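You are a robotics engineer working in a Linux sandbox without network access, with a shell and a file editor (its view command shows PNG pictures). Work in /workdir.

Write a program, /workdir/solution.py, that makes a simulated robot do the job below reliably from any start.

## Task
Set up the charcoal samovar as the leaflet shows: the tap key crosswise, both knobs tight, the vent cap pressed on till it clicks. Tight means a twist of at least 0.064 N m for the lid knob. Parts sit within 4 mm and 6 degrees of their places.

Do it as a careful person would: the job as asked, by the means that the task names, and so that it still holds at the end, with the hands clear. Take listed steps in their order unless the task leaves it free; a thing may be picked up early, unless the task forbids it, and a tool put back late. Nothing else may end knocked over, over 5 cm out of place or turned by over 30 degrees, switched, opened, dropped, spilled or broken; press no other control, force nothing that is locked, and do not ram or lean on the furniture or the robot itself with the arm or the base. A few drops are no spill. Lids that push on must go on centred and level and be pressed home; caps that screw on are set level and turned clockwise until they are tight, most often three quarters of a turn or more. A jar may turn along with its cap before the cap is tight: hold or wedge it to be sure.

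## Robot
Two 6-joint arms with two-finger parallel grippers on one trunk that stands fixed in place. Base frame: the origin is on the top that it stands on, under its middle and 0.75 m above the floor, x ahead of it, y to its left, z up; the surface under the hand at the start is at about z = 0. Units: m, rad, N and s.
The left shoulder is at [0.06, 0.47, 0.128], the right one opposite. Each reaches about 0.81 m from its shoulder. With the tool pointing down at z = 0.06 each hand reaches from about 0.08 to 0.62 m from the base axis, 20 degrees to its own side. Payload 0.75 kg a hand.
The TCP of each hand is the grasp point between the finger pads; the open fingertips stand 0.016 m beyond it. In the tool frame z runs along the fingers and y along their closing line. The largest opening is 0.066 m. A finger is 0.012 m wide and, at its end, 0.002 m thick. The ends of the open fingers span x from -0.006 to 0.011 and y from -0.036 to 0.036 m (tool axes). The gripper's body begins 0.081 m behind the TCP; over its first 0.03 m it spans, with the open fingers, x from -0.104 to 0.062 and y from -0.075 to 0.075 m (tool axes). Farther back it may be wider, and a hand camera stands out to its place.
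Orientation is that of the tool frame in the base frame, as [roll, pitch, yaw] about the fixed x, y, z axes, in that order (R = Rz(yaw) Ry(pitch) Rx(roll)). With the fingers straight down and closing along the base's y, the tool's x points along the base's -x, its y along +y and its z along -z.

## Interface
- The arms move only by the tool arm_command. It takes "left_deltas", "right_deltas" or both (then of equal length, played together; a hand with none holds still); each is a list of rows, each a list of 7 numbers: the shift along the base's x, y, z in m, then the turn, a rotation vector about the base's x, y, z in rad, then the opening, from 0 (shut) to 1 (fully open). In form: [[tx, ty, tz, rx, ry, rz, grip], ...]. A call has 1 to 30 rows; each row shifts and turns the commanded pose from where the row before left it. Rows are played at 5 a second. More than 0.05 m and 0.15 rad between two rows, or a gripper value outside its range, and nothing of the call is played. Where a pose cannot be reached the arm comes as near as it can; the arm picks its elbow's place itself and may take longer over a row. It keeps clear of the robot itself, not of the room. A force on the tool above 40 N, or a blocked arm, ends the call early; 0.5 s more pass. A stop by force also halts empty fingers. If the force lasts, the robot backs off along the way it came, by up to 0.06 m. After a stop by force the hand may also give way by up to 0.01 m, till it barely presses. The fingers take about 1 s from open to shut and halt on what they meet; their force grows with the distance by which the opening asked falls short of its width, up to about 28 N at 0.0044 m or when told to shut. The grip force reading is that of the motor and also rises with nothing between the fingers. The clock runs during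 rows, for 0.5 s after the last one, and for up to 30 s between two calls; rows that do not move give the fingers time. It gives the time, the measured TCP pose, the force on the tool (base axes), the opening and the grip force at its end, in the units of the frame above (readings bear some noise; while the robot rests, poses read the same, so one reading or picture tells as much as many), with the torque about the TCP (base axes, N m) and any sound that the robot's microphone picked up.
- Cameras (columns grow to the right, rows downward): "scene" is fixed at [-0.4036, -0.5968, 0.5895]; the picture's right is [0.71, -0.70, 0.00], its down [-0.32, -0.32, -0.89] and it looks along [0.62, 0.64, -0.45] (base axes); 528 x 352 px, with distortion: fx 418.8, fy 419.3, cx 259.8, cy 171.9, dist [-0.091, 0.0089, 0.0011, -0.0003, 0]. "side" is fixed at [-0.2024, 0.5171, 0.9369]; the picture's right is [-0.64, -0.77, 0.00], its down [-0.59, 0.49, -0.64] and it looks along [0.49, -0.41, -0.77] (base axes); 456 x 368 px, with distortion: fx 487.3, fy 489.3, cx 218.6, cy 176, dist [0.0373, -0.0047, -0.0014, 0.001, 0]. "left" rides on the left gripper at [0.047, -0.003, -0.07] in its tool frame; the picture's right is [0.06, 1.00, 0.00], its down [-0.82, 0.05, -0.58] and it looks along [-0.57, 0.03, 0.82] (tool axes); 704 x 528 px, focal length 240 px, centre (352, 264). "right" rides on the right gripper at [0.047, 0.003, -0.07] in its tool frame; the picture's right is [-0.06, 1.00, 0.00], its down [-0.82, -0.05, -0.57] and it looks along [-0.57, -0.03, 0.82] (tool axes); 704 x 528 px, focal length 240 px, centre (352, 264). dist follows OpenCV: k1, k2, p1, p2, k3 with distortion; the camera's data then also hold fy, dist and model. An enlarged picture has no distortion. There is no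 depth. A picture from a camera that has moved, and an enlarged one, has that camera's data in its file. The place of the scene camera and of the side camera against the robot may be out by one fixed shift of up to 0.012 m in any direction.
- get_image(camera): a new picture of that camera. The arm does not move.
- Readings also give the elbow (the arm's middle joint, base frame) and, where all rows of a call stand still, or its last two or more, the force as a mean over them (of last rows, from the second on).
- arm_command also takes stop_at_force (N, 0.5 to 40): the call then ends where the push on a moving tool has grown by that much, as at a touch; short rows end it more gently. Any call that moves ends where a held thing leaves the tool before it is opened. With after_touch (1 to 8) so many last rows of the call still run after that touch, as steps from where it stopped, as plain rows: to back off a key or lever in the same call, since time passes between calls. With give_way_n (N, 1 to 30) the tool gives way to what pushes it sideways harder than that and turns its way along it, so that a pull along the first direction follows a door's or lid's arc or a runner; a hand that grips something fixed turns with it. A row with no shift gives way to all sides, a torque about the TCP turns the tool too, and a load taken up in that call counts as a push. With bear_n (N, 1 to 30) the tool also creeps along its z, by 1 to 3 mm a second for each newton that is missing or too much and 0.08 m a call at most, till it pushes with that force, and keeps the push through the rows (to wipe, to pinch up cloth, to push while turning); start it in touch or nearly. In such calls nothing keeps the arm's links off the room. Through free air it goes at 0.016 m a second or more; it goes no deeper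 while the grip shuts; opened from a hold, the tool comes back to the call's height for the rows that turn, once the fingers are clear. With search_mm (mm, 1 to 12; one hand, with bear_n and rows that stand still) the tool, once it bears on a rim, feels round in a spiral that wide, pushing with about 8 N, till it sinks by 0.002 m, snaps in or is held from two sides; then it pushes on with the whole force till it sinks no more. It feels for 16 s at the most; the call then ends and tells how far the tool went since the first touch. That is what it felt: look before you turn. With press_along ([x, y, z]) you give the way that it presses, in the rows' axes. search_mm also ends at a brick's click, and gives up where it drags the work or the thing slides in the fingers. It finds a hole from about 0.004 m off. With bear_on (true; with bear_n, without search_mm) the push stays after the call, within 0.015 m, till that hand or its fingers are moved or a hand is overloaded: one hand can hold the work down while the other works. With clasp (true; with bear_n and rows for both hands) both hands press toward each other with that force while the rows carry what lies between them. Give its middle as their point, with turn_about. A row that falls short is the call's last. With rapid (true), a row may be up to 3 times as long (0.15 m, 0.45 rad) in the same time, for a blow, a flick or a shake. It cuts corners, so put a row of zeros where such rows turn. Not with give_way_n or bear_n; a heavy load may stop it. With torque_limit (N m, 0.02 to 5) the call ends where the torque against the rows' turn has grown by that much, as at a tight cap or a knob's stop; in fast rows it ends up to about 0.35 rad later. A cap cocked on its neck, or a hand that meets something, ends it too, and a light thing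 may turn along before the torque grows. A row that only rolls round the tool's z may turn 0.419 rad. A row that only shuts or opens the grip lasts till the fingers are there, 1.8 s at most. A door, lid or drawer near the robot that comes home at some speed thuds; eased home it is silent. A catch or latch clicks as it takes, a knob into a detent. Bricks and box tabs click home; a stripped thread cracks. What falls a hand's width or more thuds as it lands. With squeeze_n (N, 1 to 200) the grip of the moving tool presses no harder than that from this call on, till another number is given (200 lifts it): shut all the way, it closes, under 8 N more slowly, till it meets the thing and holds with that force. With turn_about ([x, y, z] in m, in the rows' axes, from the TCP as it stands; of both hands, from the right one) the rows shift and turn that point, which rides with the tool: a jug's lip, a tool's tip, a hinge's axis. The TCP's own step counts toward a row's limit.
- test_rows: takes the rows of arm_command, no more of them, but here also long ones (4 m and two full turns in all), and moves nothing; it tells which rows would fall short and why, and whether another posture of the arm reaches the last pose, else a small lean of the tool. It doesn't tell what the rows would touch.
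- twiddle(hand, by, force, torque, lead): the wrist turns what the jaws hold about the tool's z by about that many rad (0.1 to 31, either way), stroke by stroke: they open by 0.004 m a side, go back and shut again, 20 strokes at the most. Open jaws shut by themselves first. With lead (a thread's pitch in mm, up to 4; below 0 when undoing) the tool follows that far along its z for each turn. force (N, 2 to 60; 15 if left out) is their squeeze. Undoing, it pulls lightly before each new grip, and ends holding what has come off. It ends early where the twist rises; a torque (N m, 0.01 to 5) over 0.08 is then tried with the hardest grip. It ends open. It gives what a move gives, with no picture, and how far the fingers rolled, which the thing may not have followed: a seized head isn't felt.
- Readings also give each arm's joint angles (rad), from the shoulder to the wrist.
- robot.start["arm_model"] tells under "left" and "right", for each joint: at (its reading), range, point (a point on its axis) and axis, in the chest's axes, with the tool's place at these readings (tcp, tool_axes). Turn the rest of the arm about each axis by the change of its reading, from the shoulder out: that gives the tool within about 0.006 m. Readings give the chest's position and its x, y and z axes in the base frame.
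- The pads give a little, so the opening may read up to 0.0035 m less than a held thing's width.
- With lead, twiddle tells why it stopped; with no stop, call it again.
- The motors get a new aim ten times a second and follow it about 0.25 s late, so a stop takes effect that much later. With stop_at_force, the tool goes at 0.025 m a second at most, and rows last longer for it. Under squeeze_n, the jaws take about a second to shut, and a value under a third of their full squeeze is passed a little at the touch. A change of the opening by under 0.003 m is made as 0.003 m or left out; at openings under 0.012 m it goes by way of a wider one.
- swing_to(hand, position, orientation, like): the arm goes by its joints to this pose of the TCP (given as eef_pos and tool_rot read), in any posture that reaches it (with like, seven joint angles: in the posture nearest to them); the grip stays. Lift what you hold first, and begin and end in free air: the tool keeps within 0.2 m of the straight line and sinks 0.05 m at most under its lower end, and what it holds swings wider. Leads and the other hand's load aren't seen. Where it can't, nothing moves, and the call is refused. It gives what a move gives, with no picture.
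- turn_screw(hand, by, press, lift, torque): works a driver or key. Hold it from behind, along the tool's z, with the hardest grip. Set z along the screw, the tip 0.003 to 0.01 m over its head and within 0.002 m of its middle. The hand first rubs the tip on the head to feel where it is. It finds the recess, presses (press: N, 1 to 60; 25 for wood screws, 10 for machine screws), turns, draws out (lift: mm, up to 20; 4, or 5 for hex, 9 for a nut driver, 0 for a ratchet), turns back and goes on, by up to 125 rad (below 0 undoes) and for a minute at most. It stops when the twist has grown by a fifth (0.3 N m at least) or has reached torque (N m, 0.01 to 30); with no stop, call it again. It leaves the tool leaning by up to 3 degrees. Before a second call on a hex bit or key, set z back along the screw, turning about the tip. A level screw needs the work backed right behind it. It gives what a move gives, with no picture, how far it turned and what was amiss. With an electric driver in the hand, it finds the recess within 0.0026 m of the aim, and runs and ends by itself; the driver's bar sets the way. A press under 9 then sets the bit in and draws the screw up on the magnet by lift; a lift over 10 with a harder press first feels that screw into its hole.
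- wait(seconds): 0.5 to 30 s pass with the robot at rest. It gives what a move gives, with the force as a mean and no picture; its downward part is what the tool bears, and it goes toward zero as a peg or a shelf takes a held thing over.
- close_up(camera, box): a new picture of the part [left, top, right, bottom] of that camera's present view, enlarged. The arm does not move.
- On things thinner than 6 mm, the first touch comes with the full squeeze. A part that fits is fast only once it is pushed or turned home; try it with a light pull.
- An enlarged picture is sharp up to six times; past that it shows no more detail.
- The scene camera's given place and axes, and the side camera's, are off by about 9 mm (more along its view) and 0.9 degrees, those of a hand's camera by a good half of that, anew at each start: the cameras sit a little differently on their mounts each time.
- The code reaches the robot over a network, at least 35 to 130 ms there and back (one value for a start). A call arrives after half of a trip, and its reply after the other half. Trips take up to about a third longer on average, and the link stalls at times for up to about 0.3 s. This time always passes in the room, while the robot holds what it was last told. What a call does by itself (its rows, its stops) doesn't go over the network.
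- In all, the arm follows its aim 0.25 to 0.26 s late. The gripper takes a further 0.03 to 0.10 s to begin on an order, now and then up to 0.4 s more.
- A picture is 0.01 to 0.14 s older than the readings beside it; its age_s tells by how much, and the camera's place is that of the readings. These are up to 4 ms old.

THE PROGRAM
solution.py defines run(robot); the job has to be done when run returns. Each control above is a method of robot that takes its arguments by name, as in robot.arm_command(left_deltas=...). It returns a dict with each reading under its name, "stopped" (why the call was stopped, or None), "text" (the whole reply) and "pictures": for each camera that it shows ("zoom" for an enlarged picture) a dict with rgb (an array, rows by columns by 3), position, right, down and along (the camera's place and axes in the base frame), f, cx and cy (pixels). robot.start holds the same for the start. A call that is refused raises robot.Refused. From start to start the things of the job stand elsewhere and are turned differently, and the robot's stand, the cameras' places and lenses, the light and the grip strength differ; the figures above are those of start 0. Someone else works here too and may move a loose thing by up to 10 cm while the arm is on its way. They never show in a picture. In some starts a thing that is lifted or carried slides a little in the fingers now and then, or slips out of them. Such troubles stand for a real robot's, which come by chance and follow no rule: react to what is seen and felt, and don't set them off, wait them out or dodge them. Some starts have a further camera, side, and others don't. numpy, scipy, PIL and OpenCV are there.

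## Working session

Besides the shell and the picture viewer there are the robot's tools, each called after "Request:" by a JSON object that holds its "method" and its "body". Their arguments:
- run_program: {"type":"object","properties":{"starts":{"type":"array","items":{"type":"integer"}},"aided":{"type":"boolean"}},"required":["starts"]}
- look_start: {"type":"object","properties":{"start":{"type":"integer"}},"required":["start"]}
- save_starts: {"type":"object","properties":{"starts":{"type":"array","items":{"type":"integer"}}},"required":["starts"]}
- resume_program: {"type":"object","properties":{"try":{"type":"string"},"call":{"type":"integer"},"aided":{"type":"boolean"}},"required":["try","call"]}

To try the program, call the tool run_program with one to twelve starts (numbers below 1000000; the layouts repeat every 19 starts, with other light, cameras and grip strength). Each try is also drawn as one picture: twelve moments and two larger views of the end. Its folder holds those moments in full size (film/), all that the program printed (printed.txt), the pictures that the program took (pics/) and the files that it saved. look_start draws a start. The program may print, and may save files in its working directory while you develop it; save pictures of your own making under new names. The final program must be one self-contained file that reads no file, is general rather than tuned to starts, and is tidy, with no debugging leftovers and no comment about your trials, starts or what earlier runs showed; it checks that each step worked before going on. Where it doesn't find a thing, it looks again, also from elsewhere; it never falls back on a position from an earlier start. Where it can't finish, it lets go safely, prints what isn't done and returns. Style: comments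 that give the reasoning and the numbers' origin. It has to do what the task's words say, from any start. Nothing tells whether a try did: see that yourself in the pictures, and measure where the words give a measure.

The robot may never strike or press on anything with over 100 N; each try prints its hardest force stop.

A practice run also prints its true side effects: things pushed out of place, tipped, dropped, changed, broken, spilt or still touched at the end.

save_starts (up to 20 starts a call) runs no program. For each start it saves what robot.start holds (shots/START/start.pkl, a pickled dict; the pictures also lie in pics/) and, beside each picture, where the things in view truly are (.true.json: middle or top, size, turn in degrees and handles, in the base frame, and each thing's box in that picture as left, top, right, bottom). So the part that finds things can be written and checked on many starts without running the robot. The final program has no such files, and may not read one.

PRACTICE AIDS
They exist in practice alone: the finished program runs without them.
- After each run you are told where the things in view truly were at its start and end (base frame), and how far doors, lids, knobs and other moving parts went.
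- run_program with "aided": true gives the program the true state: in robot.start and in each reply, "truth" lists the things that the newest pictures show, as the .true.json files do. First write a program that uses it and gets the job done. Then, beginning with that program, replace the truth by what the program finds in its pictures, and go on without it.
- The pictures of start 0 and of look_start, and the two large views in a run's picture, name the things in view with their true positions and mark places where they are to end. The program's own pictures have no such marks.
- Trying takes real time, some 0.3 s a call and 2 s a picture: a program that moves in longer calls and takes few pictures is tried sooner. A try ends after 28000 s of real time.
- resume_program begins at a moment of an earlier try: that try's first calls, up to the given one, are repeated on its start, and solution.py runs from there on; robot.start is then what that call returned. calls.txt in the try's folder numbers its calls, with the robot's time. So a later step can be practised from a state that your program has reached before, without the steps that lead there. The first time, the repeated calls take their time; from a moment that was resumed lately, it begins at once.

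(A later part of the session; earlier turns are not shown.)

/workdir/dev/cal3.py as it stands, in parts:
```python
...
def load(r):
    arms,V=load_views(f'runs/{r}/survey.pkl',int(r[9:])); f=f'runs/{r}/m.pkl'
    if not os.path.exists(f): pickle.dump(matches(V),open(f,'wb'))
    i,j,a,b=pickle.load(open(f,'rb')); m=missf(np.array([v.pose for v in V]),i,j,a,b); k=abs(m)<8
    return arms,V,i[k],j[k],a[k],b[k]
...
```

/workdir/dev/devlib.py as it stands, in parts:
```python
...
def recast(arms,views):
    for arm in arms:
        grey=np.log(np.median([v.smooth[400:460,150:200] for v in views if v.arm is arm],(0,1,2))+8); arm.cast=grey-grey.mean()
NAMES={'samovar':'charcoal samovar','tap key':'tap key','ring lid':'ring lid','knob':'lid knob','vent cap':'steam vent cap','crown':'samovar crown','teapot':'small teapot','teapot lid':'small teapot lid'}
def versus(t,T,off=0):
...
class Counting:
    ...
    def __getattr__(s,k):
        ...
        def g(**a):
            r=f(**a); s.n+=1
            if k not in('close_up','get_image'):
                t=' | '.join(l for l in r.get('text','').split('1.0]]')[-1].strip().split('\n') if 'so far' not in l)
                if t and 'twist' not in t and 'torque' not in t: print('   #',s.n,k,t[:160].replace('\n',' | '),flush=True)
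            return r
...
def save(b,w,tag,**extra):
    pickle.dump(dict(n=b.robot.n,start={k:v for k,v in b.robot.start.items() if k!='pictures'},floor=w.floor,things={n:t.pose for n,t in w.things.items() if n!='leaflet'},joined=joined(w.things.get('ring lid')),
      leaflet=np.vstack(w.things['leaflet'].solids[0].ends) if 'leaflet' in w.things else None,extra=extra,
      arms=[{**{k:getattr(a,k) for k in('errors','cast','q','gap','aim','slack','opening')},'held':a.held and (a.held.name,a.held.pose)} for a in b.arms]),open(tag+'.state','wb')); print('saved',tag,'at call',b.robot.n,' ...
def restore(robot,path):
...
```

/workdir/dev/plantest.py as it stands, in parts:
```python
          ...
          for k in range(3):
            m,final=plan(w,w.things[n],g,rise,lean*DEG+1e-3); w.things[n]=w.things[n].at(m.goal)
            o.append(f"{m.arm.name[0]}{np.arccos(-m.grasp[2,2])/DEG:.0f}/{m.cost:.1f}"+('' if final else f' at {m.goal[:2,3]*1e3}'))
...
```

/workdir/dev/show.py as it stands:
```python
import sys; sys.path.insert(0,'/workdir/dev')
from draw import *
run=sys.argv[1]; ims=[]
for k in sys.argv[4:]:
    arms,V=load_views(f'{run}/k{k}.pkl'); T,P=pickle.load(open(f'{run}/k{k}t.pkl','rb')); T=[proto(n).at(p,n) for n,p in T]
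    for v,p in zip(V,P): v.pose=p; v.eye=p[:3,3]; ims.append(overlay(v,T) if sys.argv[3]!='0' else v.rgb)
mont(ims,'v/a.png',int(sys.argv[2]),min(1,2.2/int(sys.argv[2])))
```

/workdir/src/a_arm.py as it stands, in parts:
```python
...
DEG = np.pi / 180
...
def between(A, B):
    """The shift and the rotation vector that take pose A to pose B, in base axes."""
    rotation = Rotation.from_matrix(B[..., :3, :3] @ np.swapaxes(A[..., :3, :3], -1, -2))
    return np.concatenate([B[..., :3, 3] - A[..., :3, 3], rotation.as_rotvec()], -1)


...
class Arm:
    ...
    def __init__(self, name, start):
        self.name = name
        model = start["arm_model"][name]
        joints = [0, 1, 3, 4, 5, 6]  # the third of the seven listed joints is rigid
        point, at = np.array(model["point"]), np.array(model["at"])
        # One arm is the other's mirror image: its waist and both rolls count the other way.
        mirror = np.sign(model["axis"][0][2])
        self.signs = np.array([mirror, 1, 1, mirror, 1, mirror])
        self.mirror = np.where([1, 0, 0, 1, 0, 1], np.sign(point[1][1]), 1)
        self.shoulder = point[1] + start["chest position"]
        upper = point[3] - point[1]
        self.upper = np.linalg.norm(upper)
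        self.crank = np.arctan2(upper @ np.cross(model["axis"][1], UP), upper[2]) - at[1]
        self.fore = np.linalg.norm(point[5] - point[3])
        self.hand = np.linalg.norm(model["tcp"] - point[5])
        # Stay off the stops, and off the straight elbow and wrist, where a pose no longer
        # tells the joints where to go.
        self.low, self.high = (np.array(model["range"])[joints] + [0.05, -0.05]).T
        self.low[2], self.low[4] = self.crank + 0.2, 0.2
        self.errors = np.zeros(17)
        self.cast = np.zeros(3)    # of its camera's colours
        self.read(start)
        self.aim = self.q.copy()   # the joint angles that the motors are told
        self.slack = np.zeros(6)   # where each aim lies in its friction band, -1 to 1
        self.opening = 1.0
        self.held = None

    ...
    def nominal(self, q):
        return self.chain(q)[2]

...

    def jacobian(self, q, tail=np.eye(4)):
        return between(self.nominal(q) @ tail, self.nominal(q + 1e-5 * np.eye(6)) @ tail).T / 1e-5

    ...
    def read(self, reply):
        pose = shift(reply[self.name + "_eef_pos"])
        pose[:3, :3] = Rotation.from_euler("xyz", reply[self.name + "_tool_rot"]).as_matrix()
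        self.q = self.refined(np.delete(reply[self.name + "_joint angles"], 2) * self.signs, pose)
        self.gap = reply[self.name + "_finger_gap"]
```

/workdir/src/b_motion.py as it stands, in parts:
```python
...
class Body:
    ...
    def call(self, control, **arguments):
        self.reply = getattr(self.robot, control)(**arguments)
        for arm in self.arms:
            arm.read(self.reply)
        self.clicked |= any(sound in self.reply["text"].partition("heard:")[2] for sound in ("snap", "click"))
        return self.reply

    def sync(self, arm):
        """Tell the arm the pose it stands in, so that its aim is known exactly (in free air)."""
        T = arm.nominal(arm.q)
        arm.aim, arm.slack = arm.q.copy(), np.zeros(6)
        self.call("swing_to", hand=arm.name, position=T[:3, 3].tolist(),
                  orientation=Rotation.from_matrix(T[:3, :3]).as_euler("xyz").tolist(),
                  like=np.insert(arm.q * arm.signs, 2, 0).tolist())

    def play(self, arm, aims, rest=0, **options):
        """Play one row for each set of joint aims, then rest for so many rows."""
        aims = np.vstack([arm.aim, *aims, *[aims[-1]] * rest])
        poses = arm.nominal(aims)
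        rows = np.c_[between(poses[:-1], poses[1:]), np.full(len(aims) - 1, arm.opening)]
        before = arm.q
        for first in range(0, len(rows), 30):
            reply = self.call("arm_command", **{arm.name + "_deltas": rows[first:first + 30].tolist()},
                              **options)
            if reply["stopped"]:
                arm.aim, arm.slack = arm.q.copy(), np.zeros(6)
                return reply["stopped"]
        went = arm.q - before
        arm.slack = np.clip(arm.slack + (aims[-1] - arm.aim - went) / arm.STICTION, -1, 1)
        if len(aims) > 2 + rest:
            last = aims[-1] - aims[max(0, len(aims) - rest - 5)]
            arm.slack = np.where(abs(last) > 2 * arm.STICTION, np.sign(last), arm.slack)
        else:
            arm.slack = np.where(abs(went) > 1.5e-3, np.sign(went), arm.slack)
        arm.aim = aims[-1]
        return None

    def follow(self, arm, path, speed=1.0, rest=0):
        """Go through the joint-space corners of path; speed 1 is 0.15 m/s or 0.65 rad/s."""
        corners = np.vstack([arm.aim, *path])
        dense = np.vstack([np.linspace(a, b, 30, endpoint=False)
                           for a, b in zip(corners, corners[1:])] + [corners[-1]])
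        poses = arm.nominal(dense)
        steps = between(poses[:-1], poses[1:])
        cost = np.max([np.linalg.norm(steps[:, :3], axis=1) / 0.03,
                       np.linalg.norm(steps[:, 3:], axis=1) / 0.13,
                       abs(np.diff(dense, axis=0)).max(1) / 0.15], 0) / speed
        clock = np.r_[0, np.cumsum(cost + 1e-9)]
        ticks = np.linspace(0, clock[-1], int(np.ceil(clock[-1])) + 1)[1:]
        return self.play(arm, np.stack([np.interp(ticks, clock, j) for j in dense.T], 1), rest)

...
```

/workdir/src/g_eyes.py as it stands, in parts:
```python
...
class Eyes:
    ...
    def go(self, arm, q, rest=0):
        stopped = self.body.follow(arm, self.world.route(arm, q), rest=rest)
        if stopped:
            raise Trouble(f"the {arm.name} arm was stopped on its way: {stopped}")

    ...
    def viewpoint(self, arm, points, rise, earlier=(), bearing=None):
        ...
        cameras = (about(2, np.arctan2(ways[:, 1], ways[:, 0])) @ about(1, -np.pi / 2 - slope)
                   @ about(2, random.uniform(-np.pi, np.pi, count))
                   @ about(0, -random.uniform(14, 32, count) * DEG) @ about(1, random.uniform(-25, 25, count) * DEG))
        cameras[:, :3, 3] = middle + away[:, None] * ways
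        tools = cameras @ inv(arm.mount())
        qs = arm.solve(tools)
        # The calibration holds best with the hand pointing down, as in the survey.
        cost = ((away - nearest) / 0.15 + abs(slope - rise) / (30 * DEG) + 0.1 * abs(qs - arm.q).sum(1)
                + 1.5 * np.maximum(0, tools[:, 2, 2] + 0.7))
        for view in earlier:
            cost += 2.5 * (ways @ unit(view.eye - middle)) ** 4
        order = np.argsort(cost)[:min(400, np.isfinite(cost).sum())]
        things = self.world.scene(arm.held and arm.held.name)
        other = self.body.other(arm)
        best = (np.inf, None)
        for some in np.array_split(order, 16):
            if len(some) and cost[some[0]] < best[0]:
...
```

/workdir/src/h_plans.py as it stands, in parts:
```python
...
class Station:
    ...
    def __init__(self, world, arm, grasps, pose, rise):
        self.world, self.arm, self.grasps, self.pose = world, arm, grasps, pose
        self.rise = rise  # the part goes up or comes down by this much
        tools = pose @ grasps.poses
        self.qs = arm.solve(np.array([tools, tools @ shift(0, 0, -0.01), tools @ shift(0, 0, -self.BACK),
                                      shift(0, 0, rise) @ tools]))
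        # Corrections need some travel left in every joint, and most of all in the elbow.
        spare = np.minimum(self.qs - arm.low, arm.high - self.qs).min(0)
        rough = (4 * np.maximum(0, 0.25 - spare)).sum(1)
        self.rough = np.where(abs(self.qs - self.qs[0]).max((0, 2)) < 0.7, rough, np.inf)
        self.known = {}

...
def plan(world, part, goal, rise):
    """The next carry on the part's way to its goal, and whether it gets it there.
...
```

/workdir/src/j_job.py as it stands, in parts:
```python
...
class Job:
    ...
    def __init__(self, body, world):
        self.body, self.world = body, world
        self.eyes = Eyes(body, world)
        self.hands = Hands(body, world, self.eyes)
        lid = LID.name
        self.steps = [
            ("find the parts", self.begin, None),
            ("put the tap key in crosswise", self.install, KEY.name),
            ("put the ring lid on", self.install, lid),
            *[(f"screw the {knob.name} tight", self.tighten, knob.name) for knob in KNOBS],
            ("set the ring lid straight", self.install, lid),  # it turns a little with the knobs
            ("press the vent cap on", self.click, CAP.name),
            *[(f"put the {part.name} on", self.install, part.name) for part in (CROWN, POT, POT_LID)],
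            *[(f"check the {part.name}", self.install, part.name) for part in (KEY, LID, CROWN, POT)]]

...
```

View /workdir/runs/033_start0/film.png

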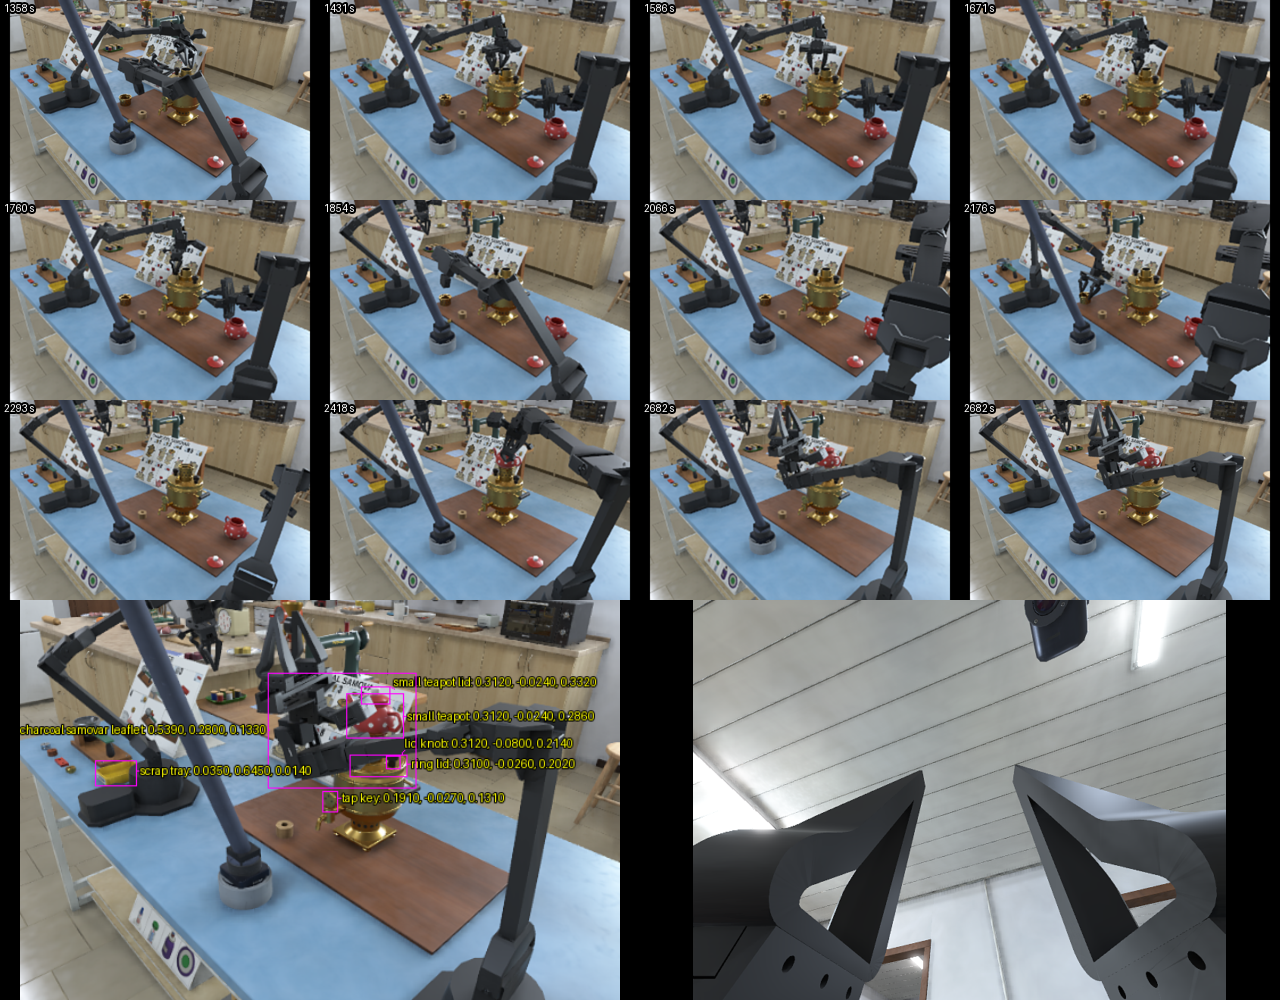

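```bash
cd /workdir; python3 - <<'E'
import sys; sys.path.insert(0,'dev')
from devlib import *
for k in range(15,23):
    for d in pickle.load(open(f'runs/033_start0/k{k}.pkl','rb')):
        print(k,d['arm'],d['q'],[(n,q,) for n,q,g in d['post'] if n!=d['arm']])
b,w,_=restore(None,'runs/033_start0/s12.state')
for a in b.arms: print(a.name,a.q,a.aim,a.low,a.high,a.errors[:6])
E
cat runs/033_start0/printed.txt | grep '#'
```

```text
15 right [0.94 0.34 0.77 0.3  1.61 2.56] [('left', array([-0.31, -0.69,  1.81,  0.02,  1.78, -0.  ]))]
15 left [-0.8  -0.02  1.41 -0.55  1.11 -0.83] [('right', array([0.94, 0.33, 0.77, 0.3 , 1.62, 2.56]))]
16 right [ 1.25  0.24  0.82 -0.37  1.67  1.49] [('left', array([-0.3 , -0.69,  1.81,  0.01,  1.78, -0.01]))]
16 right [ 0.71  0.31  0.82  0.59  1.62 -0.07] [('left', array([-0.3 , -0.69,  1.81,  0.01,  1.78, -0.01]))]
16 right [ 0.74  0.43  0.57  0.7   1.87 -1.97] [('left', array([-0.3 , -0.69,  1.81,  0.01,  1.78, -0.01]))]
17 right [ 1.12 -0.18  2.05  0.71  0.62 -1.62] [('left', array([-0.3 , -0.69,  1.81,  0.01,  1.78, -0.01]))]
17 right [ 1.61  0.79  0.67 -0.68  2.05  1.69] [('left', array([-0.3 , -0.69,  1.81,  0.01,  1.78, -0.01]))]
17 right [ 1.57 -0.13  2.06 -0.76  0.9   1.76] [('left', array([-0.3 , -0.69,  1.81,  0.01,  1.78, -0.01]))]
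18 right [ 1.47 -0.08  1.5  -0.73  1.34  0.68] [('left', array([-0.3 , -0.69,  1.81,  0.01,  1.78, -0.01]))]
18 right [0.51 0.27 1.34 0.8  1.34 1.65] [('left', array([-0.3 , -0.69,  1.81,  0.01,  1.78, -0.01]))]
18 right [ 1.53  0.64  0.74 -0.81  2.05  2.05] [('left', array([-0.3 , -0.69,  1.81,  0.01,  1.78, -0.01]))]
19 right [ 1.43  0.68  0.26 -0.22  2.13  2.11] [('left', array([-0.3 , -0.69,  1.81,  0.01,  1.78, -0.01]))]
19 right [ 1.04  0.08  1.92  1.85  0.88 -1.4 ] [('left', array([-0.3 , -0.7 ,  1.81,  0.01,  1.78, -0.01]))]
19 right [ 1.73  0.62  1.18  2.67  1.11 -2.3 ] [('left', array([-0.3 , -0.7 ,  1.81,  0.01,  1.78, -0.01]))]
20 right [ 1.3   0.37  0.32  0.77  1.56 -1.15] [('left', array([-0.3 , -0.7 ,  1.81,  0.01,  1.78, -0.01]))]
20 right [ 0.96 -0.04  1.75  2.72  1.6  -2.17] [('left', array([-0.3 , -0.7 ,  1.81,  0.01,  1.78, -0.01]))]
20 right [ 0.97  0.22  1.15  2.13  2.19 -1.87] [('left', array([-0.3 , -0.7 ,  1.81,  0.01,  1.78, -0.01]))]
21 right [ 1.04  0.63  0.28  1.83  2.08 -0.82] [('left', array([-0.3 , -0.7 ,  1.81,  0.01,  1.78, -0.01]))]
21 right [ 1.27 -0.18  2.24  3.06  1.38 -2.41] [('left', array([-0.3 , -0.7 ,  1.81,  0.01,  1.78, -0.01]))]
21 right [ 1.27 -0.18  2.24  3.06  1.38 -2.41] [('left', array([-0.3 , -0.7 ,  1.81,  0.01,  1.78, -0.01]))]
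22 right [ 1.63  0.07  1.59  2.24  0.81 -2.03] [('left', array([-0.3 , -0.7 ,  1.81,  0.01,  1.78, -0.01]))]
22 right [ 1.38  0.19  1.4   1.97  1.97 -1.8 ] [('left', array([-0.3 , -0.7 ,  1.81,  0.01,  1.78, -0.01]))]
22 right [ 1.61  0.13  1.69  2.76  1.83 -2.34] [('left', array([-0.3 , -0.7 ,  1.81,  0.01,  1.78, -0.01]))]
left [-0.3  -0.69  1.81  0.01  1.78 -0.01] [-0.3  -0.7   1.85  0.    1.75  0.  ] [-3.   -1.77  0.4  -3.    0.2  -3.  ] [3.   1.17 3.06 3.   2.15 3.  ] [-0.01  0.   -0.    0.02  0.    0.03]
right [ 1.53  0.64  0.74 -0.81  2.05  2.05] [ 1.52  0.63  0.78 -0.81  2.01  2.09] [-3.   -1.77  0.4  -3.    0.2  -3.  ] [3.   1.17 3.06 3.   2.15 3.  ] [-0.   -0.    0.   -0.    0.02  0.05]
   # 1099 arm_command heard: snap
```

```bash
cd /workdir; cat > solution.py <<'E'
import numpy as np
def run(robot):
    print('\n'.join(l for l in robot.start['text'].split('\n') if not l.startswith('left')))
    print([k for k in robot.start])
    r=robot.test_rows(right_deltas=[[0,0,0,0,0,0,1.],[0,0,0.03,0,0,0,1.],[0,0,0.03,0,0,0,1.],[-0.2,0,0,0,0,0,1.]]); print({k:v for k,v in r.items() if 'left' not in k})
    r=robot.test_rows(right_deltas=[[0,0,0,0,0,0,1.],[0,-0.02,0.0,0,0,0,1.]]); print(r['text'])
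E
```

```text
(no output)
```

Request:
{"method": "resume_program", "body": {"try": "033_start0", "call": 1336}}

```text
start 0: the program ran to its end; ended at 2575 s after 2 calls; force stops 0; side effects: none; picture: runs/034_start0/film.png
truly, at the start (base frame, m): tap key middle [0.225, 0.125, 0.039], turned -117.0 degrees; ring lid middle [0.335, 0.197, 0.023], turned -90.0 degrees; samovar crown middle [0.198, 0.25, 0.028], turned -17.0 degrees; small teapot middle [0.359, -0.255, 0.046], turned 51.0 degrees; small teapot lid middle [0.169, -0.298, 0.024], turned -36.0 degrees; lid knob middle [0.223, -0.223, 0.021], turned -19.0 degrees; lid knob middle [0.145, -0.211, 0.021], turned 110.0 degrees; steam vent cap middle [0.118, 0.107, 0.01], turned -134.0 degrees; charcoal samovar middle [0.269, -0.025, 0.125], turned -90.0 degrees; tea board middle [0.275, -0.025, 0.017], turned -90.0 degrees; charcoal samovar leaflet middle [0.539, 0.28, 0.133], turned -91.0 degrees
truly, at the end (base frame, m): tap key middle [0.191, -0.027, 0.131], turned -91.0 degrees; ring lid middle [0.31, -0.026, 0.202], turned -89.0 degrees; samovar crown middle [0.311, -0.025, 0.236], turned 73.0 degrees; small teapot middle [0.309, -0.026, 0.286], turned -90.0 degrees; small teapot lid middle [0.309, -0.026, 0.332], turned -128.0 degrees; lid knob middle [0.309, 0.028, 0.214], turned 100.0 degrees; lid knob middle [0.312, -0.08, 0.214], turned -88.0 degrees; steam vent cap middle [0.258, -0.027, 0.209], turned 175.0 degrees; charcoal samovar middle [0.271, -0.026, 0.125], turned -89.0 degrees; tea board middle [0.276, -0.025, 0.017], turned -90.0 degrees; charcoal samovar leaflet middle [0.539, 0.28, 0.133], turned -91.0 degrees; scrap tray middle [0.035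, 0.645, 0.014], turned -90.0 degrees
time_s: 2575.3
right_eef_pos: [0.1623, 0.0083, 0.3054]
right_tool_rot: [2.984, 0.109, 2.337]
right_contact_force: [0.2, -0.8, 0.1]
right_ft_torque: [-0.12, 0.03, -0.03]
right_finger_gap: 0.0483
right_grasp_force: 0.0
right_joint angles: [1.433, 0.679, 0.0, 0.258, -0.215, 2.136, 2.108]
right_elbow: [0.0919, -0.237, 0.3241]
right hand out of reach, approached as far as the arm can: row 6 (row 6: joint 5 at its end (1 is at the shoulder); short by 0.012 m and 0.07 rad)
right joints allow a turn about the tool's z of: [0.873, -5.061]
chest position: [-0.0, -0.0001, 0.128]
chest axes: [[1.0, 0.0, 0.0], [0.0, 1.0, 0.0], [0.0, 0.0, 1.0]]
['stopped', 'text', 'time_s', 'left_eef_pos', 'left_tool_rot', 'left_contact_force', 'left_ft_torque', 'left_finger_gap', 'left_grasp_force', 'left_joint angles', 'left_elbow', 'right_eef_pos', 'right_tool_rot', 'right_contact_force', 'right_ft_torque', 'right_finger_gap', 'right_grasp_force', 'right_joint angles', 'right_elbow', 'right hand out of reach, approached as far as the arm can', "right joints allow a turn about the tool's z of", 'chest position', 'chest axes', 'pictures', 'arm_model']
{'stopped': None, 'text': 'right hand would fall short: row 2, 3, 4 (row 2: the arm is stretched; short by 0.03 m and 0.0 rad; no clear posture reaches the last pose from here)', 'right hand would fall short': 'row 2, 3, 4 (row 2: the arm is stretched; short by 0.03 m and 0.0 rad; no clear posture reaches the last pose from here)', 'pictures': {}}
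every row is in reach
```

```bash
cd /workdir; python3 dev/show.py runs/033_start0 3 1 14 15 12 | tail -3
```

```text
(no output)
```

View /workdir/v/a.png

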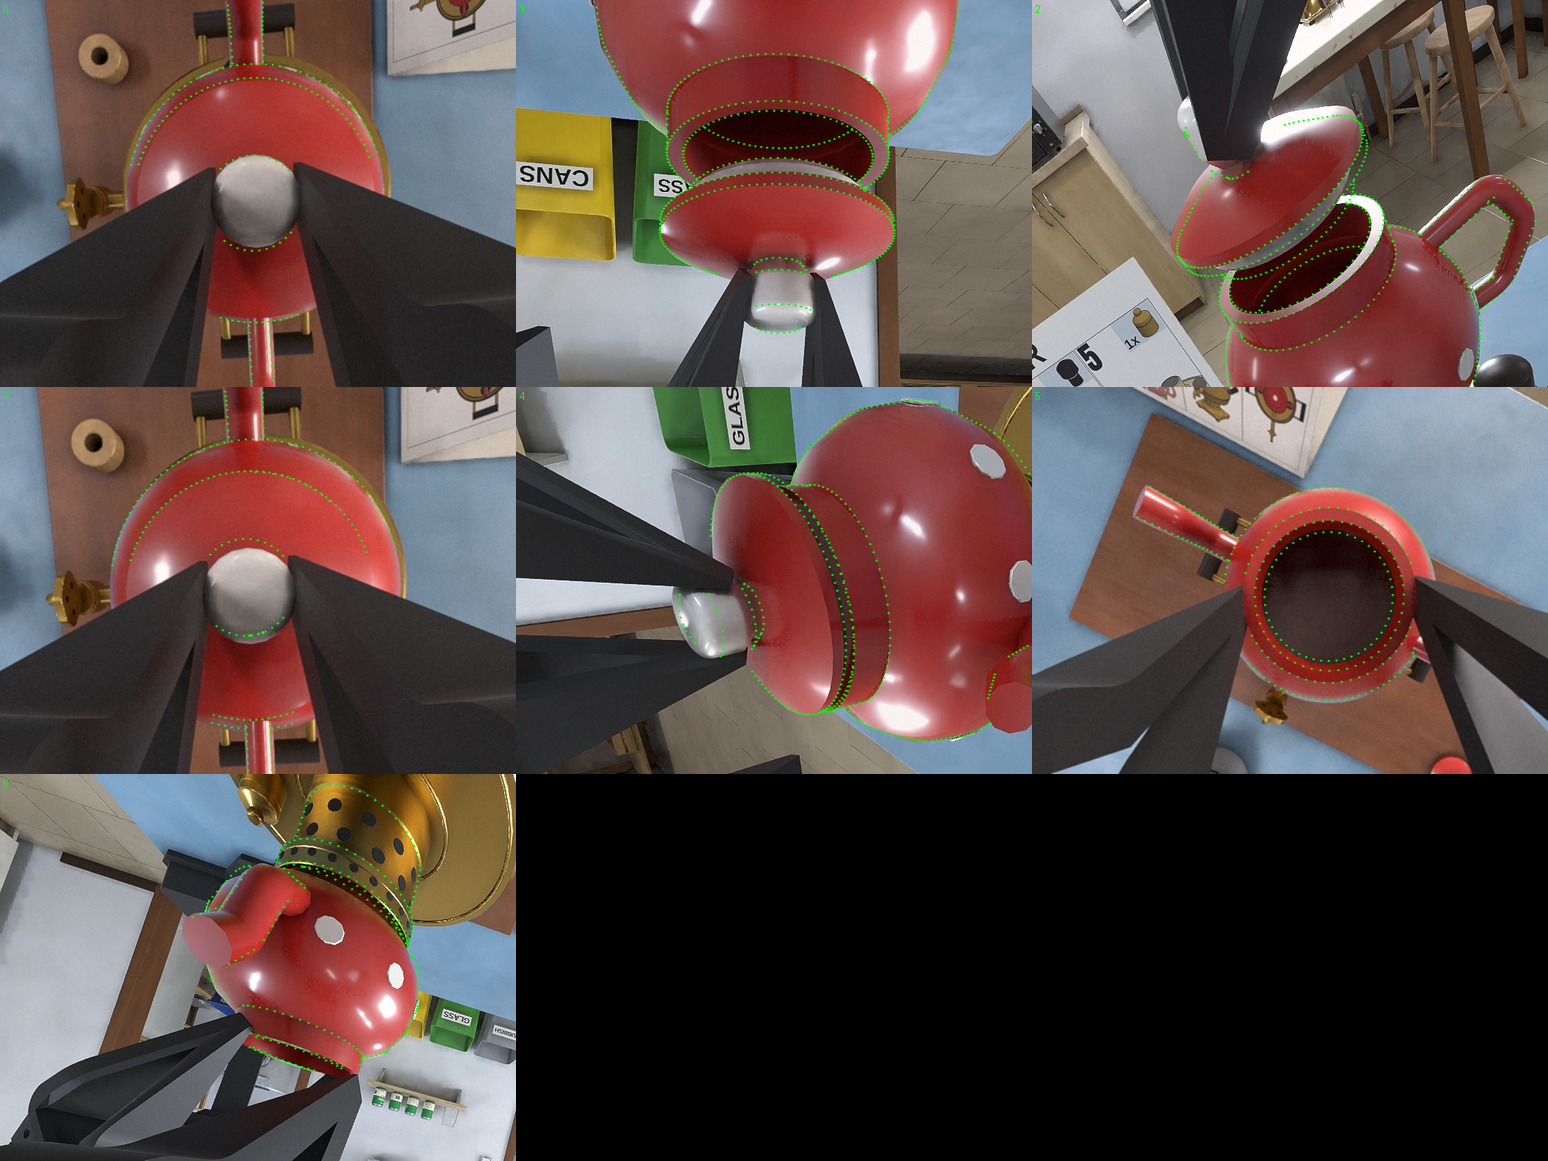

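```bash
cd /workdir
python3 - <<'E'
def sub(path,old,new,count=1):
    s=open(path).read(); assert old in s,(path,old); open(path,'w').write(s.replace(old,new,count))
sub('src/a_arm.py','[joints] + [0.05, -0.05]).T','[joints] + [0.09, -0.09]).T')
sub('src/a_arm.py','''        self.slack = np.zeros(6) ''','''        self.sure = False          # whether that is known exactly
        self.slack = np.zeros(6) ''')
s=open('src/b_motion.py').read()
old=s[s.index('    def sync('):s.index("        went = arm.q - before")]
sub('src/b_motion.py',old,'''    def sync(self, arm):
        """Rows only add to a commanded pose that is never reported. Set it outright (in free air)."""
        T = arm.nominal(arm.aim)
        with contextlib.suppress(self.robot.Refused):
            self.call("swing_to", hand=arm.name, position=T[:3, 3].tolist(),
                      orientation=Rotation.from_matrix(T[:3, :3]).as_euler("xyz").tolist(),
                      like=np.insert(arm.aim * arm.signs, 2, 0).tolist())
            arm.sure = True

    def play(self, arm, aims, rest=0, test=False, **options):
        """Play one row for each set of joint aims, then rest for so many rows. Tells what stopped it, if anything."""
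        aims = np.vstack([arm.aim, *aims, *[aims[-1]] * rest])
        poses = arm.nominal(aims)
        rows = np.c_[between(poses[:-1], poses[1:]), np.full(len(aims) - 1, arm.opening)]
        before = arm.q
        for first in range(0, len(rows), 30):
            deltas = {arm.name + "_deltas": rows[first:first + 30].tolist()}
            if test and "fall short" in (verdict := self.robot.test_rows(**deltas)["text"]):
                return verdict
            reply = self.call("arm_command", **deltas, **options)
            arm.aim = aims[min(first + 30, len(rows))]
            # Sag and friction leave a joint up to 0.1 rad off its aim.
            astray = "out of reach" in reply["text"] or abs(arm.q - arm.aim).max() > 0.2
            if reply["stopped"] or astray:
                arm.aim, arm.slack, arm.sure = arm.q.copy(), np.zeros(6), False
                return reply["stopped"] or "it fell short"
''')
sub('src/b_motion.py','''        arm.aim = aims[-1]
        return None''','''        return None''')
sub('src/b_motion.py','''for j in dense.T], 1), rest)''','''for j in dense.T], 1), rest, test=True)''')
sub('src/g_eyes.py','''        stopped = self.body.follow(''','''        if not arm.sure:
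            self.body.sync(arm)
        stopped = self.body.follow(''')
sub('src/g_eyes.py','''        for arm in arms:
            self.body.sync(arm)
''','')
sub('src/g_eyes.py','''                + 1.5 * np.maximum(0, tools[:, 2, 2] + 0.7))''','''                + 1.5 * np.maximum(0, tools[:, 2, 2] + 0.7) + arm.strain(qs))''')
sub('src/a_arm.py','''    def jacobian(''','''    def strain(self, q):
        """A cost for postures that leave a joint too little travel for corrections."""
        return 4 * np.maximum(0, 0.25 - np.minimum(q - self.low, self.high - q)).sum(-1)

    def jacobian(''')
sub('src/h_plans.py','''        # Corrections need some travel left in every joint, and most of all in the elbow.
        spare = np.minimum(self.qs - arm.low, arm.high - self.qs).min(0)
        rough = (4 * np.maximum(0, 0.25 - spare)).sum(1)
        self.rough = np.where(abs(self.qs - self.qs[0]).max((0, 2)) < 0.7, rough, np.inf)''','''        self.rough = np.where(abs(self.qs - self.qs[0]).max((0, 2)) < 0.7, arm.strain(self.qs).max(0), np.inf)''')
sub('src/j_job.py','''            *[(f"check the {part.name}", self.install, part.name) for part in (KEY, LID, CROWN, POT)]]''','''            ("see that the tap key is still crosswise", self.install, KEY.name)]''')
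sub('dev/devlib.py',"if k not in('close_up','get_image'):","if k not in('close_up','get_image','test_rows'):\n                if 'out of reach' in r['text']: print('   #',s.n,[l for l in r['text'].split('\\n') if 'out of reach' in l])")
sub('dev/devlib.py',"'slack','opening')}","'slack','opening','sure')}")
sub('dev/devlib.py',"t=' | '.join(l for l in r.get('text','').split('1.0]]')[-1].strip().split('\\n') if 'so far' not in l)","t=' | '.join(l for l in r.get('text','').split('chest axes')[-1].split('\\n')[1:] if 'so far' not in l)")
s=open('dev/plantest.py').read()
s=s.replace("plan(w,w.things[n],g,rise,lean*DEG+1e-3)","plan(w,w.things[n],g,rise)")
open('dev/plantest.py','w').write(s)
E
cat > solution.py <<'E'
import sys; sys.path.insert(0,'/workdir/dev')
from devlib import *
E
```

```text
(no output)
```

Request:
{"method": "run_program", "body": {"starts": [1,4]}}

```text
start 1: the program ran to its end; ended at 1126 s after 651 calls; force stops 0; side effects: none; picture: runs/035_start1/film.png
truly, at the start (base frame, m): tap key middle [0.13, 0.15, 0.041], turned -90.0 degrees; ring lid middle [0.262, 0.326, 0.023], turned -50.0 degrees; samovar crown middle [0.062, 0.267, 0.025], turned 47.0 degrees; small teapot middle [0.344, -0.222, 0.046], turned -64.0 degrees; small teapot lid middle [0.169, -0.279, 0.024], turned 37.0 degrees; lid knob middle [0.196, 0.171, 0.021], turned -1.0 degrees; lid knob middle [0.115, -0.13, 0.024], turned -90.0 degrees; steam vent cap middle [0.153, -0.124, 0.017], turned 50.0 degrees; charcoal samovar middle [0.219, 0.025, 0.125], turned -90.0 degrees; tea board middle [0.225, 0.025, 0.017], turned -90.0 degrees; charcoal samovar leaflet middle [0.489, 0.311, 0.133], turned -90.0 degrees
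truly, at the end (base frame, m): tap key middle [0.168, 0.143, 0.028], turned -103.0 degrees; ring lid middle [0.262, 0.326, 0.023], turned -50.0 degrees; samovar crown middle [0.061, 0.267, 0.025], turned 47.0 degrees; small teapot middle [0.344, -0.222, 0.046], turned -64.0 degrees; small teapot lid middle [0.169, -0.279, 0.024], turned 37.0 degrees; lid knob middle [0.195, 0.173, 0.021], turned 72.0 degrees; lid knob middle [0.115, -0.13, 0.024], turned -90.0 degrees; steam vent cap middle [0.157, -0.124, 0.016], turned -9.0 degrees; charcoal samovar leaflet middle [0.489, 0.311, 0.133], turned -90.0 degrees
Done: find the parts
saved s1 at call 166 t 265.5
tap key left True 1.04 lean 0.0 [66. 66.]
 sight tap key [ 0.   0.1 -0.3  2.5  3.2  0.7] 0.77
 at [ 0.5  0.8  1.2 -4.6  1.1 -1.1]
 gap 34.3
 locate tap key [ 0.6 -1.7  1.2  1.3  0.1 14.5] 0.71 base 0.71
 hover [ -0.3  -0.5  -0.  -13.   -1.3  -1. ]
 down False [ -0.    1.4  -7.7 -49.5  -6.1  -2.3]
 locate tap key [ -1.8   1.7  -0.   31.5  15.7 -17.7] 0.86 base 0.79
 miss [  -0.5    0.6    7.7   39.5 -122.3 3111.5]
 locate tap key [-0.8  1.1  0.7 24.4 71.5 -0.5] 0.49 base 0.2
 hover [ 0.3  0.3  0.  -3.  10.7 -2.6]
 down False [ -0.4   0.1 -14.8  28.1  19.3   3.5]
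 locate tap key [ -5.3  -3.6   4.1 -64.8 105.9  -7. ] 0.76 base 0.25
 miss [  -4.7   -3.9   19.9  148.6  112.7 3127.1]
 locate tap key [-0.5  1.5 -0.6 -7.   1.8 10.2] 0.54 base 0.33
 hover [-0.  -0.  -1.3 -0.3 -2.6 -4.6]
 down False [  0.6   1.  -17.4  17.9   1.6   1.8]
 locate tap key [ 0.   0.1  1.4 52.9 -3.8 -5.4] 0.85 base 0.22
 miss [   0.5   -1.1   21.1   -3.2  -70.9 3135.9]
Mishap: the tap key doesn't go in
review [-15.4  -2.2   5.4 -12.6 -16.6   6.3] 0.41
Mishap: no grasp takes the tap key to its place
review [-4.6  0.6 -0.2  3.9 20.6 -1.9] 0.46
Mishap: no grasp takes the tap key to its place
review [-0.   0.1 -0.4 -0.6 -1.1 -1.4] 0.47
Mishap: no grasp takes the tap key to its place
review [-0.1  0.  -0.1  0.9  1.5 -0.1] 0.46
Mishap: no grasp takes the tap key to its place
review [-0.1 -0.6  0.5 -1.7  0.7 -0.9] 0.48
Mishap: no grasp takes the tap key to its place
Not done: put the tap key in crosswise; put the ring lid on; screw the first knob tight; screw the second knob tight; set the ring lid straight; press the vent cap on; put the crown on; put the teapot on; put the teapot lid on; see that the tap key is still crosswise

start 4: the program ran to its end; ended at 2560 s after 1464 calls; force stops 0; side effects: none; picture: runs/035_start4/film.png
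truly, at the start (base frame, m): tap key middle [0.235, 0.176, 0.039], turned 144.0 degrees; ring lid middle [0.369, 0.284, 0.023], turned 173.0 degrees; samovar crown middle [0.22, 0.27, 0.028], turned -40.0 degrees; small teapot middle [0.34, -0.208, 0.046], turned 6.0 degrees; small teapot lid middle [0.224, -0.348, 0.021], turned -38.0 degrees; lid knob middle [0.215, -0.12, 0.024], turned -90.0 degrees; lid knob middle [0.215, -0.18, 0.024], turned -90.0 degrees; steam vent cap middle [0.182, -0.24, 0.017], turned -147.0 degrees; charcoal samovar middle [0.319, -0.025, 0.125], turned -90.0 degrees; tea board middle [0.325, -0.025, 0.017], turned -90.0 degrees; charcoal samovar leaflet middle [0.594, 0.291, 0.133], turned -89.0 degrees
truly, at the end (base frame, m): tap key middle [0.241, -0.026, 0.131], turned 90.0 degrees; ring lid middle [0.36, -0.025, 0.202], turned -90.0 degrees; samovar crown middle [0.361, -0.026, 0.236], turned -110.0 degrees; small teapot middle [0.362, -0.028, 0.286], turned -81.0 degrees; small teapot lid middle [0.363, -0.028, 0.332], turned 110.0 degrees; lid knob middle [0.36, 0.029, 0.214], turned -16.0 degrees; lid knob middle [0.36, -0.079, 0.214], turned -136.0 degrees; steam vent cap middle [0.308, -0.025, 0.209], turned 142.0 degrees; scrap tray middle [0.085, 0.645, 0.014], turned -90.0 degrees; charcoal samovar leaflet middle [0.594, 0.291, 0.133], turned -89.0 degrees
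  0. ] 0.84
  press 3 [ 0.9  0.5 -0.2] [0.7 1.6 4.6]
  press 6 [0.8 0.4 0. ] [ -6.6 -12.4  -2.3]
   # 1106 arm_command heard: snap
  press 9 [ 1.3  0.2 -1.3] [ 7.5 11.6 20.9]
Done: press the vent cap on
saved s7 at call 1115 t 1995.4
crown left True 4.64 lean 30.0 [66. 66.]
 sight crown [-0.   0.   0.1 -0.9 -2.3 -0. ] 0.78
 at [-0.2 -0.5  1.7 -3.   9.6  0.2]
 gap 61.0
 locate crown [-0.   0.9  0.1  8.2  2.5 -0. ] 0.68 base 0.62
 hover [  0.9   0.2   1.3 -23.9 -11.3  -0.7]
 down True [ -0.4  -0.5   0.9 -54.5 -18.4  -3.3]
 locate crown [  0.7  -2.1   1.4 -68.9 -21.6  -0.4] 0.77 base 0.62
 miss [    0.4    -3.5    -1.7     4.8    11.7 -1305.4]
 locate crown [  2.8  -2.1  -1.4 -32.  -41.9  -0.4] 0.58 base 0.59
 hover [-0.1 -1.  -0.5 14.2 16.1 -3.5]
 down True [ -0.8   1.7   1.2 -18.9 -29.3  10.1]
 locate crown [ -1.3  -0.3  -0.9 -20.6 -21.1  -0.1] 0.77 base 0.77
 miss [   -0.6    -0.5    -3.3     2.5     9.9 -1323.1]
Mishap: the left arm can't reach along its line
review [  1.8  -1.   -1.4   0.8 -11.5   1.1] 0.42
 locate crown [0.9 2.1 0.9 1.1 7.6 0.1] 0.76 base 0.67
check crown [ 0.1 -0.6 -2.8] 0.89 0
Done: put the crown on
saved s8 at call 1271 t 2247.7
teapot right True 3.43 lean 30.0 [66. 66.]
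 sight teapot [ 0.4  0.2  0.4 -2.6  6.1 -7.5] 0.76
 at [ 0.5 -0.5  2.1 -4.8 -8.9 -8.3]
 gap 53.6
 locate teapot [-0.9 -0.2  0.2  0.6  9.9  3.7] 0.61 base 0.74
 hover [  2.   -0.5  -0.2  29.4 -20.7   9.6]
 down False [ -0.2   0.   -0.4  51.8 -22.6  14.3]
 locate teapot [  0.4   1.6   0.6  17.5 -14.8   5.7] 0.65 base 0.7
 miss [  0.3   1.8   1.1 -34.2   7.9  -8.7]
 locate teapot [ 1.2  0.  -1.6 22.   5.6  3.7] 0.59 base 0.73
check teapot [1.4 0.7 0.5] 1.04 -0.27
Done: put the teapot on
saved s9 at call 1359 t 2385.6
teapot lid right True 2.87 lean 35.0 [48. 48.]
 sight teapot lid [-0.9  0.  -1.1  2.4 -7.7 -1.8] 0.88
 at [-0.3  0.1 -0.2  9.  -6.  -0.8]
 gap 16.4
 locate teapot lid [ -0.1   0.5  -1.4   6.5 -10.8   0.1] 0.63 base 0.74
 hover [-0.7 -0.4  0.9 19.1 -4.7  0.6]
 down False [ -0.7  -0.   -1.4  36.2 -20.6   5.7]
 locate teapot lid [ 0.6  1.2 -1.4 38.  -7.1  0.1] 0.67 base 0.74
 miss [  1.2   1.2  -0.4  -6.9   7.4 782. ]
 locate teapot lid [-0.  -4.  -0.2 -4.4  6.8  0.1] 0.6 base 0.57
check teapot lid [ 0.8 -1.  -0.9] 1.18 0
Done: put the teapot lid on
saved s10 at call 1451 t 2530.8
 locate tap key [-0.2  1.4  2.2 -5.9 12.8 -7.4] 0.76 base 0.58
check tap key [-0.1 -0.2 -2.3] 0.73 -0.7
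Done: see that the tap key is still crosswise
saved s11 at call 1462 t 2554.0
```

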